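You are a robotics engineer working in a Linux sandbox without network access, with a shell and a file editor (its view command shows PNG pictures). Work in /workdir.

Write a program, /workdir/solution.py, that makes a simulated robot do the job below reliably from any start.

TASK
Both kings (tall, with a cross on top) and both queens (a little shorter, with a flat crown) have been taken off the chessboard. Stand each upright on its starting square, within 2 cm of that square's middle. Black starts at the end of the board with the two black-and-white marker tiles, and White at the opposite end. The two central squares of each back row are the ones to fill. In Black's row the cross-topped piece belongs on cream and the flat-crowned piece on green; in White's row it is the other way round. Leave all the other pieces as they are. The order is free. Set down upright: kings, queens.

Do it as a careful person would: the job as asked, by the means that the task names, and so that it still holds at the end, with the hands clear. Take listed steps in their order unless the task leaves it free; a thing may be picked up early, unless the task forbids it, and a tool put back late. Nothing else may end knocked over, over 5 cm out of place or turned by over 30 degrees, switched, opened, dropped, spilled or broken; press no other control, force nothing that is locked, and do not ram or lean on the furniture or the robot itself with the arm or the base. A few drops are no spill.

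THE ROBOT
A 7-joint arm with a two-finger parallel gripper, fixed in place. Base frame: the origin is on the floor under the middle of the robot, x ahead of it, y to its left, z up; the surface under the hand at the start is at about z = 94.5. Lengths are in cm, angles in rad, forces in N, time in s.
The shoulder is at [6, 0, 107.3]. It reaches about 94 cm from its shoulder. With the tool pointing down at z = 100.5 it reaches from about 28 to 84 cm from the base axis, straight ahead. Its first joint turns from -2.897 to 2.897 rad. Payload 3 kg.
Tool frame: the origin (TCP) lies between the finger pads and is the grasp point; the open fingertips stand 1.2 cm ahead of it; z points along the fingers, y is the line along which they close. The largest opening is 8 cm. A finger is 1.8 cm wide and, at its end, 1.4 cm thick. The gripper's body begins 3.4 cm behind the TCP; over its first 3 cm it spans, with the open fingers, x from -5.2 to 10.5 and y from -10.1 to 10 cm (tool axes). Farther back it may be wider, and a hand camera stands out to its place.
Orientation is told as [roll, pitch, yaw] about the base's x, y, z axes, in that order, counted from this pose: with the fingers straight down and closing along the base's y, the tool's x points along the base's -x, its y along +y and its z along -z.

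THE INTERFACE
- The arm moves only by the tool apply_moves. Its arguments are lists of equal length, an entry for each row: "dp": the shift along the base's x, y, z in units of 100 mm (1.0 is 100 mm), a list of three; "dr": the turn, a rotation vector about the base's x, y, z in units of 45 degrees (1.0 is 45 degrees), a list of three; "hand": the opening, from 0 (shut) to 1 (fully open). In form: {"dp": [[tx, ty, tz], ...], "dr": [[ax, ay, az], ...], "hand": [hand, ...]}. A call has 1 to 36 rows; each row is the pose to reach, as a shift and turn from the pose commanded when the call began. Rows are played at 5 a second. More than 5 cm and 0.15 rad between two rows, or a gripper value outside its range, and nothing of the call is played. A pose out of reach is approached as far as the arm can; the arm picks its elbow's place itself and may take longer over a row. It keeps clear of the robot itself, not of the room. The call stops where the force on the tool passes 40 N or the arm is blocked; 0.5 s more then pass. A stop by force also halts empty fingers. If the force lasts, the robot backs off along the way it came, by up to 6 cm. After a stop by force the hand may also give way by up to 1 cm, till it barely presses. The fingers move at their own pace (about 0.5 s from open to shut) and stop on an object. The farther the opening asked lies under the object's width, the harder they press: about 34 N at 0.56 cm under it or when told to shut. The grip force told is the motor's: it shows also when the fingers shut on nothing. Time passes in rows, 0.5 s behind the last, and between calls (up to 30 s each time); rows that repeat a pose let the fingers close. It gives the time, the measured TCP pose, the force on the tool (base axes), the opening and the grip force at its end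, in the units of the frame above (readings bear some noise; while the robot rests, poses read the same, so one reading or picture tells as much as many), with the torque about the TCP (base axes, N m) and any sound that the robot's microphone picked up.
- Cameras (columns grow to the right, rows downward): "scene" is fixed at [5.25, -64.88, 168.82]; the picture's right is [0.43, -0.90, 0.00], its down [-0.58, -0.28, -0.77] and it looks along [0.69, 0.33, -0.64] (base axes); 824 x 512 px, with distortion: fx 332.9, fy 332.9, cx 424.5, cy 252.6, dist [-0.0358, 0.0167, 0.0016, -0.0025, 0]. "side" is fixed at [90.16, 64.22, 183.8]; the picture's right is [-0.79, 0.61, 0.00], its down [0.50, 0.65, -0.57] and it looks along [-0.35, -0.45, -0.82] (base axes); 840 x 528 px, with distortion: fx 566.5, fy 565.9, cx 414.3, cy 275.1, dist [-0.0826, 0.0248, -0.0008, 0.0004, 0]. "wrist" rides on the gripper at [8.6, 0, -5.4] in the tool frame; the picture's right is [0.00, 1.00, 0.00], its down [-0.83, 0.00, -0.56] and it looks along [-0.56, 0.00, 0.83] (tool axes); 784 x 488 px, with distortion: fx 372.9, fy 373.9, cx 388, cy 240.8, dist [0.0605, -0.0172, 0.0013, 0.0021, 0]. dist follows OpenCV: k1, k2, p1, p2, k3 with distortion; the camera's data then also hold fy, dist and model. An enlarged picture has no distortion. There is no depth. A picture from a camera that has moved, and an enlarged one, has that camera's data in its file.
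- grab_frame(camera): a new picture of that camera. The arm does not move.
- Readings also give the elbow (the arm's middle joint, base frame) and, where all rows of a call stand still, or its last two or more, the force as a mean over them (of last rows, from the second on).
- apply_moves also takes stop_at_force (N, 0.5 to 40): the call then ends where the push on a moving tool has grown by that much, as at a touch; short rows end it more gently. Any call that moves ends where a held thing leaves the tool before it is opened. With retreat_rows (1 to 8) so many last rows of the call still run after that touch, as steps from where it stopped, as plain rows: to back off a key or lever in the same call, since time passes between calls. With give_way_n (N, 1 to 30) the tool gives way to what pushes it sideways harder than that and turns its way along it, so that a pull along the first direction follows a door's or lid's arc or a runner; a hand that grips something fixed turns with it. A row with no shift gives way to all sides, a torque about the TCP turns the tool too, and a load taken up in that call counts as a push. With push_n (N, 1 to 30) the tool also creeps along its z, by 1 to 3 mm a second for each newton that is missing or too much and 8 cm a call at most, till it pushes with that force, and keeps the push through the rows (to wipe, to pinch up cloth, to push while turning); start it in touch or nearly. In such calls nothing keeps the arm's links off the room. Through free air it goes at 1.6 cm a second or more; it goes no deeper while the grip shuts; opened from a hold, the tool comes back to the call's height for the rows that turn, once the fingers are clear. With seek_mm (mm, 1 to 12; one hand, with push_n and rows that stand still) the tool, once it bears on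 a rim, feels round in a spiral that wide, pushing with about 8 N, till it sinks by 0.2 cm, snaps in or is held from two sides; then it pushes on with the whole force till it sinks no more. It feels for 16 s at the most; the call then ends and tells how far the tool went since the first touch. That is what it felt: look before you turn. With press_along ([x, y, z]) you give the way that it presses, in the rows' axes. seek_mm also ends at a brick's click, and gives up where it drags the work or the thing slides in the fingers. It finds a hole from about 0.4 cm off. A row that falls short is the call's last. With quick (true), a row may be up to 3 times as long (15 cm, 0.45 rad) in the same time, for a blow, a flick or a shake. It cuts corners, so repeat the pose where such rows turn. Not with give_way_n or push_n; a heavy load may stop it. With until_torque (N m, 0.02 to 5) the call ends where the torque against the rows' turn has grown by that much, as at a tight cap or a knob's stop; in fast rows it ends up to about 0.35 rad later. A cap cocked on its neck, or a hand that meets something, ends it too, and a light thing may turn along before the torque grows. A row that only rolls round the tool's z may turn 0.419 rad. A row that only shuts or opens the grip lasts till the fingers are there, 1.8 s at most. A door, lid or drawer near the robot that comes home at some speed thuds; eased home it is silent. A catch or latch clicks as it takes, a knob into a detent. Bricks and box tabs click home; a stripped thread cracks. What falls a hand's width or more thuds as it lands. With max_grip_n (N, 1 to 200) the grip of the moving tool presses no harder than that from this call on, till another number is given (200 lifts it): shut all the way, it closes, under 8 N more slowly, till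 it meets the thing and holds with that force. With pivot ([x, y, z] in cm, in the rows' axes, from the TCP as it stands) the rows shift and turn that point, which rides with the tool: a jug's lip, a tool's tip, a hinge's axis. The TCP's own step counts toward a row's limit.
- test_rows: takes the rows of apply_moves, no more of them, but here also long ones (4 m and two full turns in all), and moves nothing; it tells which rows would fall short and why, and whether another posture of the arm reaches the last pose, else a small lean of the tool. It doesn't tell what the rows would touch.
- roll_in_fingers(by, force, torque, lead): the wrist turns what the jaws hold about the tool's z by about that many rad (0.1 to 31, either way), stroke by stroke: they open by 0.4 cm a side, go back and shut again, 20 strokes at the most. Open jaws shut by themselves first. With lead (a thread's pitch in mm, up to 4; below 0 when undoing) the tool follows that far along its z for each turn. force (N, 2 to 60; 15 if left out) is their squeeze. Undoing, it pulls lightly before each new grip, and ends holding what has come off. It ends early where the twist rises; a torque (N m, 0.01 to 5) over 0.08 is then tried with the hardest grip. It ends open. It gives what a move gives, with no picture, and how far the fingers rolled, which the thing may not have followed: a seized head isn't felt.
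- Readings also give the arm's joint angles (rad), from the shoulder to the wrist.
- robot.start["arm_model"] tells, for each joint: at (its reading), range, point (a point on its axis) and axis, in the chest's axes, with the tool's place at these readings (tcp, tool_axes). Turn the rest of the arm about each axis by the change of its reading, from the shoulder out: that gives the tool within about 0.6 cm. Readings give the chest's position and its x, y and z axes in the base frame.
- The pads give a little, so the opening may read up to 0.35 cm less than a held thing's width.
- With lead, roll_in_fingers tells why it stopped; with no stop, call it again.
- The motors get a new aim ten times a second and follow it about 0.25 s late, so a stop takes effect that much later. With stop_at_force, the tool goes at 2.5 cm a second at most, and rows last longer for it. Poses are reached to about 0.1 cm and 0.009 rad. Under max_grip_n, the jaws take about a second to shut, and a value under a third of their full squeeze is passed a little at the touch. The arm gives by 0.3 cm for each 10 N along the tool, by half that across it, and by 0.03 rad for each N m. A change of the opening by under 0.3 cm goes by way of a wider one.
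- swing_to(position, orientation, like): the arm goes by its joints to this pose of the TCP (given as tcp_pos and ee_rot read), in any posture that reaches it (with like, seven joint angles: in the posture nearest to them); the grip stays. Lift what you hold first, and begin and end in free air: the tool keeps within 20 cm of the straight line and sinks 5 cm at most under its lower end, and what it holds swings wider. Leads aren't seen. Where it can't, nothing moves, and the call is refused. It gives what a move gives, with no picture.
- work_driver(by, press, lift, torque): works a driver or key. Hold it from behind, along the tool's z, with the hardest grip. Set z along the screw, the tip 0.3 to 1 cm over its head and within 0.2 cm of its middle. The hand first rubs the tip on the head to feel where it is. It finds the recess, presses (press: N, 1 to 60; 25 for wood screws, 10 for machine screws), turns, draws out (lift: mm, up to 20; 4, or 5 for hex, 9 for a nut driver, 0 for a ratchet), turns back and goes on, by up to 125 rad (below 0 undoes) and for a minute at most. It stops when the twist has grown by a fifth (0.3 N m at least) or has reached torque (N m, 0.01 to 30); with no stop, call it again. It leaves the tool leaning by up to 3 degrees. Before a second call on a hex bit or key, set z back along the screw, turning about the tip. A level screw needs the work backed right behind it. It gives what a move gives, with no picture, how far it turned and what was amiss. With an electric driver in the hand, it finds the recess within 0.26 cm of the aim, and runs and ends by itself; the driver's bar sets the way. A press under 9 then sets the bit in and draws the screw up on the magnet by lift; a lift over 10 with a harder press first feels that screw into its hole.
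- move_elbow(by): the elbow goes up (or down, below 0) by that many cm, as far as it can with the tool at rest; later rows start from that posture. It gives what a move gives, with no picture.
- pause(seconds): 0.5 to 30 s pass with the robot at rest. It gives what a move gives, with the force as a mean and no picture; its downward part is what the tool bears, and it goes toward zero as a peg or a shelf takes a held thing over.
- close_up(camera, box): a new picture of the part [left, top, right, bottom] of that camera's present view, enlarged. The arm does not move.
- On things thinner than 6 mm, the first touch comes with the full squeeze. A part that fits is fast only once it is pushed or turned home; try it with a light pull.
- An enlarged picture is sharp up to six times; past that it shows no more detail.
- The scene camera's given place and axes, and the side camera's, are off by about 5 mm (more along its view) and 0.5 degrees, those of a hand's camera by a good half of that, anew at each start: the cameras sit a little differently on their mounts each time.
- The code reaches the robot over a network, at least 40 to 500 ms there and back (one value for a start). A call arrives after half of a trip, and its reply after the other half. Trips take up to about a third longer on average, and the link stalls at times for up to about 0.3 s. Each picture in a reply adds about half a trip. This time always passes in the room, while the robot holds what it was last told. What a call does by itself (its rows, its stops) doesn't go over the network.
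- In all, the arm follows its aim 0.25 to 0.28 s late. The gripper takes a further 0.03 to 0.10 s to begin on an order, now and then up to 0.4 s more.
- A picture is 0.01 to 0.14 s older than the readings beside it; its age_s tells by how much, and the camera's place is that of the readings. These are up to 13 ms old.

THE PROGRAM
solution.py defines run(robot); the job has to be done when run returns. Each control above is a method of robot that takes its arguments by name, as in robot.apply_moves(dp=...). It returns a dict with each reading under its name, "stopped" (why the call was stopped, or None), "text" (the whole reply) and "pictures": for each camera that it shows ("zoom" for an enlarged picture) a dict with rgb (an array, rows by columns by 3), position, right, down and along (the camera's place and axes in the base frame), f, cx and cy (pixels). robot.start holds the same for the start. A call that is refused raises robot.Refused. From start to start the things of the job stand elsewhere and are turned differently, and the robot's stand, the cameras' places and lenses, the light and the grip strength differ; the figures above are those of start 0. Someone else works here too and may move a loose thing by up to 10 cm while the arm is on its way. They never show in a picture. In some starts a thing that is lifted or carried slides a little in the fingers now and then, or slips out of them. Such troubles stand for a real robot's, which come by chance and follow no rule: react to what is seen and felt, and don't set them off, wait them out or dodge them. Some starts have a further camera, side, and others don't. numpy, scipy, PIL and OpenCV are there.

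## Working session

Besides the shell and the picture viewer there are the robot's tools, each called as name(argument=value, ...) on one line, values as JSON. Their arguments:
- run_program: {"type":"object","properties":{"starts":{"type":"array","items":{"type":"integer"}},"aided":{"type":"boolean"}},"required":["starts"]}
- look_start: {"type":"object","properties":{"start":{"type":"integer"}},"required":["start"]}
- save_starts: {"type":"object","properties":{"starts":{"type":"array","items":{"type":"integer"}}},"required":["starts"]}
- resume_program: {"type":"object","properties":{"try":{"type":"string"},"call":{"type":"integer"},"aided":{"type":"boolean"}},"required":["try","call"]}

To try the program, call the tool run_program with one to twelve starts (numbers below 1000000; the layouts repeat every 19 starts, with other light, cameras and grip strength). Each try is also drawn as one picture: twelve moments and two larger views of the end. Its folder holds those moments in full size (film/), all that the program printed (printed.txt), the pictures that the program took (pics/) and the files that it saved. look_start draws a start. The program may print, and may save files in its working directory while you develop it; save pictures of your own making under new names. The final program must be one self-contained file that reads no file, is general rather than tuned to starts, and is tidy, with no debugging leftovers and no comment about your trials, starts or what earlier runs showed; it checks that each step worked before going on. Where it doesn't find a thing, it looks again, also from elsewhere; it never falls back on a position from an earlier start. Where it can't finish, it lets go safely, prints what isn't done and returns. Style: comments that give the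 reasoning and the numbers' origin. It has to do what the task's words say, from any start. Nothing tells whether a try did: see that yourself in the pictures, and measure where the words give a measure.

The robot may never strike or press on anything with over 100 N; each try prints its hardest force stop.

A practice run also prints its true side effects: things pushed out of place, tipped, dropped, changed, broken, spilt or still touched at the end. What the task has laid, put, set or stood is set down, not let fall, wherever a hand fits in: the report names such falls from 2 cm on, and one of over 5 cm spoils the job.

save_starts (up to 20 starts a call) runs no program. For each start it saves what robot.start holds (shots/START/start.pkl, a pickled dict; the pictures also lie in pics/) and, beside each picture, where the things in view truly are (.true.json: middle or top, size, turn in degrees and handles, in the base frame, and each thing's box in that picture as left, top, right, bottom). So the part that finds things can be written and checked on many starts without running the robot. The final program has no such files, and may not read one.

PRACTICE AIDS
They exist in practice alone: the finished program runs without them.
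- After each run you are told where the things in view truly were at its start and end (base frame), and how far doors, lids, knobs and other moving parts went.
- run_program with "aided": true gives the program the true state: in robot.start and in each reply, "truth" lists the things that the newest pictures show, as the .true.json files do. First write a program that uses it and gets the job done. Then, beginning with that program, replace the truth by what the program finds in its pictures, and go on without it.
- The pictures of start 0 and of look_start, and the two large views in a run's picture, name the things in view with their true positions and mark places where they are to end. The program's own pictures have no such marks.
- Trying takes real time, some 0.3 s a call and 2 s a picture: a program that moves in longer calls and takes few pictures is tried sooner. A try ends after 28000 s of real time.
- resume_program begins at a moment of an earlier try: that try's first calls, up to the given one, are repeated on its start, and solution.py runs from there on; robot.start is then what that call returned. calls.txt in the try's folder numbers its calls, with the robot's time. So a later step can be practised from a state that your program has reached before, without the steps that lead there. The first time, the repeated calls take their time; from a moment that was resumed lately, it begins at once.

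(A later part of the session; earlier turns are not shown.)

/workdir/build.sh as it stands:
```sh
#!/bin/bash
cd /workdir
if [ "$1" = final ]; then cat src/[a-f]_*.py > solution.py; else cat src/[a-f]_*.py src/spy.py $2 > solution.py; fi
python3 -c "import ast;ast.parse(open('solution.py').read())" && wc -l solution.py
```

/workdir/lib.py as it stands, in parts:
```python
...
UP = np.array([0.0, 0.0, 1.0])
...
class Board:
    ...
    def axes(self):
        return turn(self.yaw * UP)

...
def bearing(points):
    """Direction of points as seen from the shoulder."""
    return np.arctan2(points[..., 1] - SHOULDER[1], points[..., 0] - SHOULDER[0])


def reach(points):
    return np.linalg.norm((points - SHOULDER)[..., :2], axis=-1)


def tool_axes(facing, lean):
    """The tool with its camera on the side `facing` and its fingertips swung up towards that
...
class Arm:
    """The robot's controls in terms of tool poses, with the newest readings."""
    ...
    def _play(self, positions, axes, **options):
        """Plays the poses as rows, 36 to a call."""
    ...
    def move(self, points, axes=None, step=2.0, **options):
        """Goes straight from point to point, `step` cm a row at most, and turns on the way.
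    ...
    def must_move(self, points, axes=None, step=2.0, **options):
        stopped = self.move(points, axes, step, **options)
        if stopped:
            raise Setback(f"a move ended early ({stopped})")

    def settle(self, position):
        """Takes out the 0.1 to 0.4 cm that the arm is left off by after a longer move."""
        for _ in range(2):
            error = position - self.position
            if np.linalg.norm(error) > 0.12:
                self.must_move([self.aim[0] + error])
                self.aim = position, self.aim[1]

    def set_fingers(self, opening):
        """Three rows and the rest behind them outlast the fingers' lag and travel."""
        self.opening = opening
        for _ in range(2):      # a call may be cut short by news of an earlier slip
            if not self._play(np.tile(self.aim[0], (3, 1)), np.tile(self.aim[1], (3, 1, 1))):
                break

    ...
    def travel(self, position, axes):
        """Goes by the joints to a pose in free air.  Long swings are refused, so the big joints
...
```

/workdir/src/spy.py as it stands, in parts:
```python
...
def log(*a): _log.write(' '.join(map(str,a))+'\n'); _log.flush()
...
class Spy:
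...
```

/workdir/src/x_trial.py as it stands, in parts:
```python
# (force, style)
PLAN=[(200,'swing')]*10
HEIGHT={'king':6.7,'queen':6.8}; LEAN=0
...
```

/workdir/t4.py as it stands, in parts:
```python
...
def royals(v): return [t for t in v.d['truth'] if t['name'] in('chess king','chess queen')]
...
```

```bash
cd /workdir && head -8 runs/022_start20/log.txt | cut -c1-260; sed -n 12,20p runs/022_start20/calls.txt; ls runs/022_start20/film runs/022_start20/pics | head -30
```

```text
     ! 13 apply_moves 32.3 [79.35, -0.83, 101.22] w 1.34 ["stopped in row 17: the force on the tool changed by as much as was asked; the commanded pose now lies on the row's line, as far along as the tool got"]
     ! 15 apply_moves 36.1 [79.18, -0.82, 116.86] w 4.02 ['heard: thud']
   MOVED 15 apply_moves 36.1 chess queen [79.5, -1.4, 99.1] -> [76.4, 3.9, 98.7] tilt 45 tcp [79.35, -0.84, 101.21] [79.18, -0.82, 116.86]
TRIAL 1 queen [6.8, 0.0] F200 swing | w1.37 -0.0,-0.1,2.5 t0 | high w1.34 0.0,0.2,2.3 t5 | far w1.34 0.1,0.2,2.3 t5 | back w1.34 0.1,0.3,2.3 t5 | touch w1.34 0.1,0.3,2.2 t7
   MOVED 16 swing_to 38.3 chess queen [76.4, 3.9, 98.7] -> [75.1, 6.1, 95.9] tilt 94 tcp [79.18, -0.82, 116.86] [68.37, 1.85, 116.8]
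     ! 23 apply_moves 61.5 [68.42, 1.83, 101.16] w 1.54 ["stopped in row 17: the force on the tool changed by as much as was asked; the commanded pose now lies on the row's line, as far along as the tool got"]
TRIAL 2 king [6.7, 0.0] F200 swing | w1.54 -0.1,0.0,1.8 t0 | high w1.54 -0.1,0.0,1.9 t0 | far w1.54 -0.0,-0.0,1.8 t0 | back w1.54 -0.1,0.1,1.8 t0 | touch w1.54 -0.1,-0.0,1.8 t0
     ! 33 apply_moves 89.1 [68.43, 1.92, 101.22] w 1.55 ["stopped in row 17: the force on the tool changed by as much as was asked; the commanded pose now lies on the row's line, as far along as the tool got"]
12 28.3 s apply_moves
13 32.3 s apply_moves
14 33.7 s apply_moves
15 36.1 s apply_moves
16 38.3 s swing_to
17 40.9 s apply_moves
18 42.3 s apply_moves
19 45.4 s apply_moves
20 48.1 s swing_to
runs/022_start20/film:
00_0s.png
01_18s.png
02_41s.png
03_63s.png
04_85s.png
05_104s.png
06_129s.png
07_155s.png
08_187s.png
09_221s.png
10_265s.png
11_312s.png

runs/022_start20/pics:
000_scene.json
000_scene.png
000_side.json
000_side.png
000_wrist.json
000_wrist.png
```

```bash
cd /workdir && cat > src/x_probe.py <<'EOF'
def run(real):
    robot=Spy(real); arm=Arm(robot); rng=np.random.default_rng(1)
    arm.move([np.r_[arm.position[:2],130]],step=4)
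    def true(i): return robot.royals()[i]
    def rel(i): 
        t=true(i); d=(t['centre']-arm.position)@arm.axes; return d,f"w{arm.width} {d[0]:.1f},{d[1]:.1f},{d[2]:.1f} t{t['tilt']}"
    def shot(tag): cv2.imwrite(f'z_{tag}.png',robot.close_up(camera='wrist',box=[238,238,538,488])['pictures']['zoom']['rgb'][...,::-1])
    i=min((1,3),key=lambda i:abs(reach(np.array(true(i)['centre']))-55))
    foot=np.r_[true(i)['centre'][:2],94.5]; axes=tool_axes(bearing(foot),0)
    arm.travel(foot+22*UP,axes); arm.opening=3.3; arm.must_move([foot+12*UP],axes); n=0
    for k in range(60):
        t=true(i)
        if t['tilt']>10: return
        h=[6.0,6.1,6.2,6.3,5.9,6.4][k%6]
        goal=np.r_[t['centre'][:2],94.5+h]+rng.normal(0,0.15,3)*[1,1,0]
        arm.move([goal],step=1.0); arm.settle(goal); arm.set_fingers(0); a=rel(i)[1]
        arm.set_fingers(3.3); d,b=rel(i)
        stuck=abs(d[1])>0.4 or true(i)['tilt']>2
        log('PROBE',h,a,'|',b,'STUCK' if stuck else '')
        if stuck:
            n+=1; shot(f'{n}a')
            for dz in (0.3,0.6,0.9):
                r=arm.move([goal-dz*UP],step=0.1); log('   down',dz,rel(i)[1],robot.last['wrist_force'])
                if dz==0.6: shot(f'{n}b')
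            arm.move([goal+1*UP],step=0.5); log('   up',rel(i)[1])
            if n==4: return
EOF
./build.sh dev src/x_probe.py
```

```text
1371 solution.py
```

run_program(starts=[2], aided=true)

```text
start 2: the program ran to its end; ended at 75 s after 61 calls; force stops 0; side effects: white queen is still touched; picture: runs/023_start2/film.png
truly, at the start (base frame, cm): chess king middle [99.6, 3.6, 99.3], turned -89.0 degrees; square e8 top [49.3, 42.8, 98.1], turned 1.0 degrees; chess queen middle [92.5, 4.5, 98.8], turned -35.0 degrees; square d8 top [45.4, 42.7, 98.1], turned 1.0 degrees; chess king middle [59.0, -21.8, 99.3], turned -81.0 degrees; square e1 top [49.8, 15.3, 98.1], turned 1.0 degrees; chess queen middle [61.6, -16.1, 98.8], turned -173.0 degrees; square d1 top [45.9, 15.2, 98.1], turned 1.0 degrees; chess pawn middle [34.0, 19.1, 101.1], turned -74.0 degrees; chess rook middle [34.1, 15.0, 101.7], turned -118.0 degrees; chess knight middle [37.8, 15.2, 101.9], turned 150.0 degrees; chess pawn middle [38.1, 19.0, 101.1], turned -176.0 degrees; chess pawn middle [41.9, 19.1, 101.1], turned -2.0 degrees; chess bishop middle [42.1, 15.2, 102.0], turned -179.0 degrees; chess pawn middle [41.7, 31.0, 101.1], turned -27.0 degrees; chess pawn middle [45.8, 27.1, 101.1], turned -26.0 degrees
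truly, at the end (base frame, cm): chess king middle [99.6, 3.6, 99.3], turned -89.0 degrees; chess queen middle [92.5, 4.5, 98.8], turned -35.0 degrees; square d8 top [45.4, 42.7, 98.1], turned 1.0 degrees; chess king middle [59.0, -22.0, 99.3], turned -81.0 degrees; square e1 top [49.8, 15.3, 98.1], turned 1.0 degrees; chess queen middle [61.0, -17.8, 98.9], turned -172.0 degrees; square d1 top [45.9, 15.2, 98.1], turned 1.0 degrees; top drawer middle [49.2, -23.6, 80.8], slid to 0.0 (shut 0.0, open 30.0); chess rook middle [61.4, 15.5, 101.7], turned -70.0 degrees; chess bishop middle [53.7, 15.4, 102.0], turned 81.0 degrees; chess pawn middle [61.5, 19.4, 101.1], turned -135.0 degrees; chess pawn middle [57.5, 19.3, 101.1], turned 90.0 degrees; chess pawn middle [53.8, 19.3, 101.1], turned -169.0 degrees; chess bishop middle [42.1, 15.2, 102.0], turned -179.0 degrees; middle drawer middle [49.2, -23.8, 64.4], slid to 0.0 (shut 0.0, open 30.0); chess knight middle [37.8, 15.2, 101.9], turned 150.0 degrees
truly, parts that move: top drawer slides from 0 (shut) to 300 (open) mm: 0 at the start, 0 to 0 on the way, 0 at the end; middle drawer slides from 0 (shut) to 300 (open) mm: 0 at the start, 0 to 0 on the way, 0 at the end
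```

```bash
cd /workdir && grep -h -E "PROBE|down|up " runs/023_start2/log.txt | sed 's/PROBE //' | cut -c1-100
```

```text
6.0 w0.98 -0.1,-0.0,1.7 t1 | w3.31 -0.1,0.1,1.8 t0 
6.1 w1.01 0.1,-0.0,1.8 t1 | w3.29 0.2,-0.7,1.6 t13 STUCK
   down 0.3 w3.29 0.2,-1.1,1.8 t2 [0.3, 0.7, 16.6]
   down 0.6 w3.28 0.2,-1.1,1.8 t2 [-0.2, -0.6, 21.9]
   down 0.9 w3.28 0.1,-1.1,1.8 t1 [-2.0, 1.1, 27.1]
   up w3.28 0.2,-1.1,1.7 t2
6.2 w1.0 0.2,0.1,1.6 t2 | w3.3 0.2,0.2,1.9 t0 
6.3 w1.0 -0.0,0.0,1.7 t1 | w3.32 -0.0,0.0,1.8 t0 
5.9 w0.99 0.1,-0.0,1.7 t1 | w3.27 0.1,0.1,1.8 t0 
6.4 w1.01 0.0,-0.0,1.7 t0 | w3.29 -0.0,1.2,1.8 t4 STUCK
   down 0.3 w3.29 -0.1,1.2,1.8 t4 [-0.9, -0.3, 7.4]
   down 0.6 w3.29 -0.1,1.1,1.7 t3 [-1.8, 1.1, 10.0]
   down 0.9 w3.29 -0.2,1.1,1.7 t3 [-0.3, 0.0, 15.1]
   up w3.29 0.1,1.1,2.7 t5
6.0 w1.0 -0.0,0.1,1.7 t3 | w3.29 -0.0,-0.7,1.7 t12 STUCK
   down 0.3 w3.29 0.1,0.4,1.7 t2 [1.5, 1.3, 20.4]
   down 0.6 w3.29 0.1,0.2,1.7 t0 [-0.4, 1.3, 24.7]
   down 0.9 w3.29 0.0,0.2,1.7 t0 [-0.3, 1.1, 29.6]
   up w3.29 0.2,0.3,1.8 t0
6.1 w0.99 0.1,0.0,1.7 t1 | w3.28 0.1,1.1,1.8 t4 STUCK
   down 0.3 w3.28 0.0,1.1,1.7 t4 [0.1, -0.1, 15.4]
   down 0.6 w3.28 0.1,1.2,1.7 t3 [-0.1, -0.4, 20.7]
   down 0.9 w3.28 0.1,1.2,1.6 t3 [-0.5, 0.5, 25.6]
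   up w3.28 0.2,1.2,2.0 t4
```

```bash
cd /workdir && python3 -c "
import cv2,numpy as np
im=[cv2.resize(cv2.imread(f'runs/023_start2/z_{t}.png'),(560,467)) for t in ('1a','2a','3a','4b')]
cv2.imwrite('v/stick.png',np.vstack([np.hstack(im[:2]),np.hstack(im[2:])]))"
```

```text
(no output)
```

View /workdir/v/stick.png

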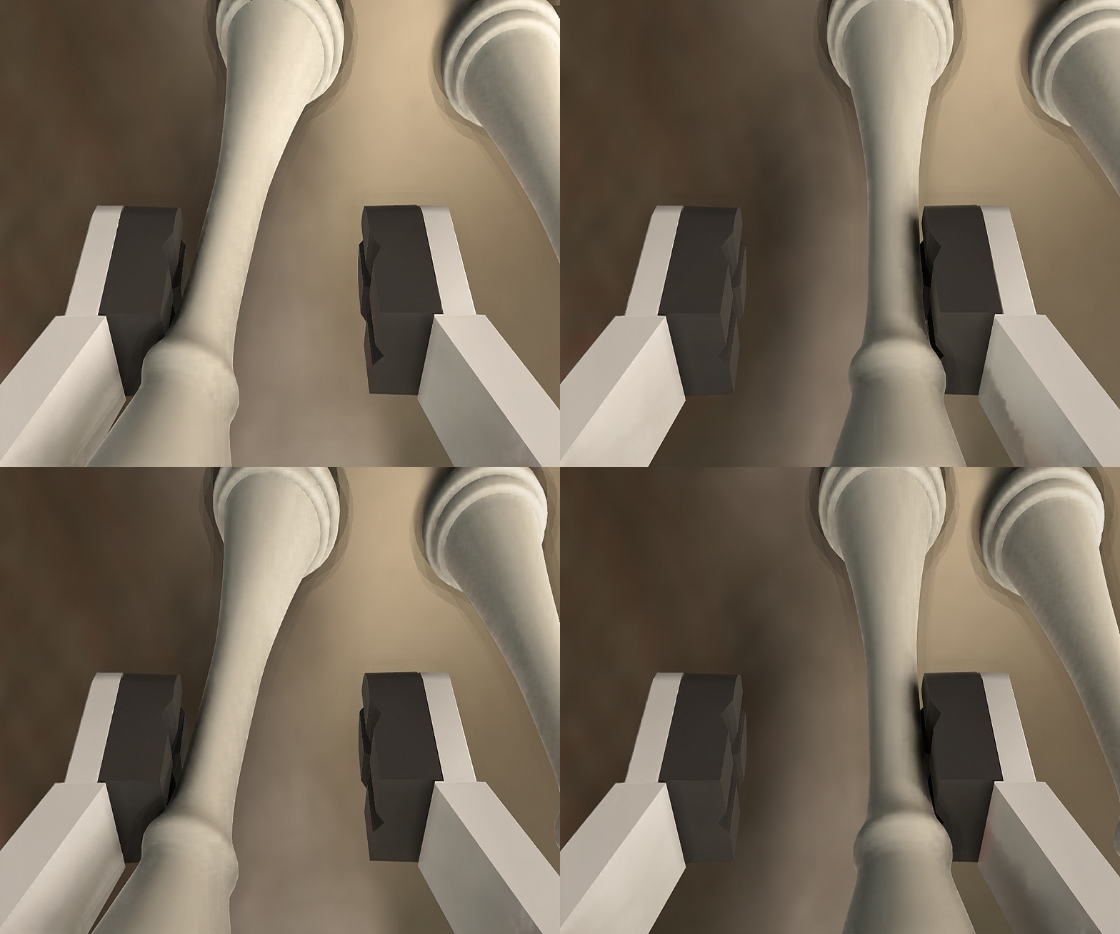

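```bash
cd /workdir && cat > src/x_probe.py <<'EOF'
def run(real):
    robot=Spy(real); arm=Arm(robot); rng=np.random.default_rng(1)
    arm.move([np.r_[arm.position[:2],130]],step=4)
    def true(i): return robot.royals()[i]
    def rel(i): 
        t=true(i); d=(t['centre']-arm.position)@arm.axes; return d,f"w{arm.width} {d[0]:.1f},{d[1]:.1f},{d[2]:.1f} t{t['tilt']}"
    i=min((1,3),key=lambda i:abs(reach(np.array(true(i)['centre']))-55))
    foot=np.r_[true(i)['centre'][:2],94.5]; axes=tool_axes(bearing(foot),0)
    arm.travel(foot+22*UP,axes); arm.opening=3.3; arm.must_move([foot+12*UP],axes); n=0
    for F in (8,14,22):
      out=[]
      for k in range(16):
        t=true(i)
        if t['tilt']>20: log('PROBE fell',out); return
        h=[6.0,6.1,6.2,6.3][k%4]
        goal=np.r_[t['centre'][:2],94.5+h]+rng.normal(0,0.1,3)*[1,1,0]
        arm.move([goal],step=1.0); arm.settle(goal)
        arm.opening=0; arm._play(np.tile(arm.aim[0],(4,1)),np.tile(arm.aim[1],(4,1,1)),max_grip_n=F); a=f"{arm.width}/{rel(i)[0][2]:.1f}"
        arm.set_fingers(3.3); d,b=rel(i)
        stuck=abs(d[1])>0.5 or true(i)['tilt']>2
        out.append(a+(' STUCK '+b if stuck else ''))
        if stuck:
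            for tag,p in (('press',goal-0.2*UP),('x',goal-0.2*UP+0.6*arm.axes[:,0]),('x2',goal-0.2*UP+1.2*arm.axes[:,0]),('up',goal+0.5*UP+1.2*arm.axes[:,0])):
                arm.move([p],step=0.2); out.append(f"({tag} {rel(i)[1]})")
      log('PROBE',F,' '.join(out))
EOF
./build.sh dev src/x_probe.py
```

```text
1370 solution.py
```

run_program(starts=[3], aided=true)

```text
start 3: the program ran to its end; ended at 264 s after 172 calls; force stops 0; side effects: none; picture: runs/024_start3/film.png
truly, at the start (base frame, cm): chess king middle [75.5, -7.0, 99.3], turned 91.0 degrees; square e8 top [50.1, 47.8, 98.1], turned 1.0 degrees; chess queen middle [67.8, -17.1, 98.8], turned 123.0 degrees; square d8 top [46.2, 47.7, 98.1], turned 1.0 degrees; chess king middle [65.8, 4.2, 99.3], turned -89.0 degrees; square e1 top [50.6, 20.3, 98.1], turned 1.0 degrees; chess queen middle [35.3, -14.7, 98.8], turned -142.0 degrees; square d1 top [46.7, 20.2, 98.1], turned 1.0 degrees
truly, at the end (base frame, cm): chess king middle [75.5, -7.0, 99.3], turned 91.0 degrees; square e8 top [50.1, 47.8, 98.1], turned 1.0 degrees; chess queen middle [68.5, -18.5, 98.8], turned 113.0 degrees; square d8 top [46.2, 47.7, 98.1], turned 1.0 degrees; chess king middle [65.8, 4.2, 99.3], turned -89.0 degrees; square e1 top [50.6, 20.3, 98.1], turned 1.0 degrees; chess queen middle [35.3, -14.7, 98.8], turned -142.0 degrees; square d1 top [46.7, 20.2, 98.1], turned 1.0 degrees; chess rook middle [62.2, 20.5, 101.7], turned -70.0 degrees; chess bishop middle [54.5, 20.4, 102.0], turned 81.0 degrees; chess pawn middle [62.3, 24.4, 101.1], turned -135.0 degrees; chess pawn middle [58.3, 24.3, 101.1], turned 90.0 degrees
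truly, parts that move: top drawer slides from 0 (shut) to 300 (open) mm: 0 at the start, 0 to 0 on the way, 0 at the end
```

```bash
cd /workdir && grep -h -E "PROBE" runs/024_start3/log.txt | sed 's/PROBE //' | cut -c1-1500
```

```text
8 1.03/1.7 1.07/1.7 1.1/1.8 1.3/2.0 1.06/1.7 1.09/1.7 1.07/1.7 1.35/2.0 1.05/1.6 1.06/1.7 1.28/2.0 1.32/2.0 1.04/1.7 1.08/1.8 1.17/1.9 1.29/2.0
14 1.05/1.7 1.02/1.6 1.04/1.7 1.02/1.7 1.03/1.6 1.05/1.7 1.06/1.7 1.03/1.7 1.02/1.7 1.04/1.6 1.04/1.7 1.01/1.7 1.0/1.7 1.05/1.7 1.05/1.8 1.04/1.7
22 1.03/1.6 1.04/1.7 0.97/1.7 1.04/1.8 1.02/1.7 1.03/1.8 STUCK w3.32 -0.0,0.7,1.6 t12 (press w3.32 0.5,0.0,1.4 t6) (x w3.32 -0.5,-0.3,1.5 t0) (x2 w3.32 -1.1,-0.3,1.5 t0) (up w3.32 -1.0,-0.2,2.2 t0) 1.04/1.7 1.04/1.7 1.05/1.7 1.03/1.6 1.01/1.8 1.01/1.6 1.03/1.7 1.02/1.8 STUCK w3.34 0.0,1.1,1.8 t1 (press w3.32 0.0,1.0,1.8 t1) (x w3.33 -0.1,1.2,1.8 t2) (x2 w3.33 -0.2,1.1,1.7 t5) (up w3.33 -0.2,1.1,2.2 t5) 1.02/1.6 1.04/1.6
```

```bash
cd /workdir && sed -i "s/PLAN=\[(200,'swing')\]\*10/PLAN=[(12,'swing')]*9/" src/x_trial.py && ./build.sh dev src/x_trial.py
```

```text
1399 solution.py
```

run_program(starts=[20], aided=true)

```text
start 20: the program ran to its end; ended at 578 s after 212 calls; force stops 0; side effects: none; picture: runs/025_start20/film.png
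truly, at the start (base frame, cm): chess king middle [96.2, -7.1, 99.3], turned 94.0 degrees; square e8 top [55.6, 52.8, 98.1], turned 1.0 degrees; chess queen middle [79.3, -0.8, 98.8], turned 68.0 degrees; square d8 top [51.7, 52.7, 98.1], turned 1.0 degrees; chess king middle [68.4, 1.8, 99.3], turned 110.0 degrees; square e1 top [56.1, 25.3, 98.1], turned 1.0 degrees; chess queen middle [32.9, -6.2, 98.8], turned 88.0 degrees; square d1 top [52.2, 25.2, 98.1], turned 1.0 degrees; chess knight middle [44.1, 25.2, 101.9], turned 150.0 degrees; chess pawn middle [40.3, 29.1, 101.1], turned -74.0 degrees; chess pawn middle [44.4, 29.0, 101.1], turned -176.0 degrees; chess rook middle [40.4, 25.0, 101.7], turned -118.0 degrees; chess pawn middle [48.2, 29.1, 101.1], turned -2.0 degrees; chess bishop middle [48.4, 25.2, 102.0], turned -179.0 degrees; chess pawn middle [48.0, 41.0, 101.1], turned -27.0 degrees; chess pawn middle [52.1, 37.1, 101.1], turned -26.0 degrees
truly, at the end (base frame, cm): chess king middle [96.2, -7.1, 99.3], turned 94.0 degrees; chess queen middle [78.9, -0.6, 98.8], turned 56.0 degrees; square d8 top [51.7, 52.7, 98.1], turned 1.0 degrees; chess king middle [68.7, 2.3, 99.3], turned 116.0 degrees; square e1 top [56.1, 25.3, 98.1], turned 1.0 degrees; chess queen middle [32.9, -6.2, 98.8], turned 88.0 degrees; square d1 top [52.2, 25.2, 98.1], turned 1.0 degrees; chess rook middle [67.7, 25.5, 101.7], turned -70.0 degrees; chess bishop middle [60.0, 25.4, 102.0], turned 81.0 degrees; chess pawn middle [67.8, 29.4, 101.1], turned -135.0 degrees; chess pawn middle [63.8, 29.3, 101.1], turned 90.0 degrees; chess pawn middle [60.1, 29.3, 101.1], turned -169.0 degrees; chess bishop middle [48.4, 25.2, 102.0], turned -179.0 degrees; chess knight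 middle [60.0, 33.3, 101.9], turned 60.0 degrees; chess knight middle [44.1, 25.2, 101.9], turned 150.0 degrees; chess pawn middle [48.2, 29.1, 101.1], turned -2.0 degrees
truly, parts that move: clock start key slides from 0 (shut) to 2 (open) mm: -0 at the start, -0 to -0 on the way, -0 at the end; clock lever turns from -4 (shut) to 4 (open) degrees: -3.5 at the start, -3.5 to -3.5 on the way, -3.5 at the end; clock reset key slides from 0 (shut) to 2 (open) mm: -0 at the start, -0 to -0 on the way, -0 at the end; top drawer slides from 0 (shut) to 300 (open) mm: 0 at the start, 0 to 0 on the way, 0 at the end
```

```bash
cd /workdir && grep -h -E "TRIAL|left the|MOVED" runs/025_start20/log.txt | cut -c7-200 | sed 's/\[6.., 0.0\] F12 swing//'
```

```text
1 queen  | w1.4 0.1,0.0,2.5 t0 | high w1.4 0.1,-0.0,2.4 t0 | far w1.4 0.1,0.1,2.4 t0 | back w1.4 0.1,0.0,2.4 t0 | touch w1.4 0.1,0.3,2.3 t6
2 king  | w1.65 0.0,0.1,1.7 t0 | high w1.65 -0.0,0.0,1.8 t0 | far w1.65 -0.0,0.0,1.7 t0 | back w1.65 0.1,0.1,1.8 t1 | touch w1.65 -0.0,-0.0,1.7 t0
1 queen  | w1.4 -0.0,0.0,2.5 t1 | high w1.4 -0.0,-0.0,2.5 t1 | far w1.4 -0.0,-0.1,2.5 t1 | back w1.4 -0.0,-0.1,2.5 t0 | touch w1.4 -0.0,-0.0,2.5 t0
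2 king  | w1.65 -0.0,0.0,1.7 t1 | high w1.66 -0.0,-0.1,1.8 t3 | far w1.66 -0.1,-0.1,1.8 t3 | back w1.66 -0.1,-0.1,1.9 t3 | touch w1.66 0.0,-0.1,1.9 t3
1 queen  | w1.4 -0.0,0.1,2.5 t1 | high w1.4 0.0,0.0,2.4 t1 | far w1.4 -0.1,0.0,2.4 t1 | back w1.4 -0.0,0.1,2.4 t1 | touch w1.4 0.0,-0.0,2.5 t1
2 king  | w1.64 0.1,-0.0,1.8 t0 | high w1.64 0.1,-0.0,1.8 t0 | far w1.64 0.1,-0.0,1.8 t0 | back w1.64 0.1,0.0,1.9 t0 | touch w1.64 0.1,-0.0,2.1 t0
1 queen  | w1.41 -0.0,-0.0,2.5 t0 | high w1.41 -0.1,-0.0,2.5 t0 | far w1.41 -0.1,-0.1,2.5 t0 | back w1.4 0.0,0.0,2.4 t1 | touch w1.4 -0.0,-0.0,2.4 t0
2 king  | w1.66 0.1,0.0,1.8 t1 | high w1.66 0.1,0.0,1.9 t1 | far w1.66 0.0,0.1,1.8 t1 | back w1.66 0.0,0.0,1.9 t4 | touch w1.66 -0.0,0.1,1.9 t4
1 queen  | w1.41 -0.1,-0.0,2.5 t0 | high w1.41 -0.1,-0.0,2.5 t0 | far w1.37 -0.1,0.0,2.4 t0 | back w1.43 -0.2,-0.0,2.4 t0 | touch w1.38 -0.1,-0.3,2.3 t6
2 king  | w1.68 -0.1,0.0,1.9 t0 | high w1.68 -0.1,0.0,1.8 t0 | far w1.68 -0.0,-0.1,1.8 t0 | back w1.68 -0.1,-0.0,1.8 t0 | touch w1.68 0.0,-0.0,1.8 t0
1 queen  | w1.4 0.1,-0.0,2.5 t0 | high w1.4 -0.0,-0.0,2.4 t0 | far w1.4 0.0,0.0,2.4 t0 | back w1.4 0.0,0.0,2.4 t0 | touch w1.4 0.0,-0.0,2.5 t0
2 king  | w1.65 -0.0,0.0,1.8 t0 | high w1.65 -0.0,0.0,1.9 t0 | far w1.7 -0.7,0.0,2.2 t0 | back w1.69 -0.7,0.0,2.2 t0 | touch w1.69 -0.6,0.0,2.2 t0
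1 queen  | w1.41 -0.1,-0.1,2.5 t0 | high w1.37 -0.0,0.0,2.4 t0 | far w1.37 0.0,-0.0,2.4 t0 | back w1.37 -0.0,-0.1,2.4 t0 | touch w1.37 0.0,0.3,2.2 t7
2 king  | w1.65 0.1,0.0,1.8 t0 | high w1.65 0.0,-0.0,1.8 t0 | far w1.65 0.1,-0.0,2.1 t1 | back w1.65 0.1,-0.0,2.2 t0 | touch w1.65 0.0,0.0,2.1 t0
1 queen  | w1.4 0.1,-0.0,2.5 t0 | high w1.39 0.1,0.0,2.4 t0 | far w1.4 0.1,-0.0,2.4 t0 | back w1.39 0.1,-0.0,2.5 t0 | touch w1.38 0.0,-0.3,2.3 t6
2 king  | w1.68 0.0,0.0,1.8 t0 | high w1.68 0.0,0.0,1.9 t0 | far w1.67 -0.0,0.0,1.8 t0 | back w1.67 -0.0,0.0,1.8 t0 | touch w1.67 -0.0,0.0,1.8 t0
1 queen  | w1.44 0.0,-0.0,2.5 t0 | high w1.44 0.1,0.1,2.6 t0 | far w1.44 0.0,-0.0,2.5 t0 | back w1.44 0.1,-0.0,2.5 t0 | touch w1.44 0.1,0.0,2.5 t0
2 king  | w1.67 -0.0,-0.0,1.9 t0 | high w1.68 -0.0,-0.0,1.9 t1 | far w1.68 -0.1,0.0,1.9 t1 | back w1.68 0.0,0.1,1.9 t1 | touch w1.68 -0.0,0.0,1.9 t1
```

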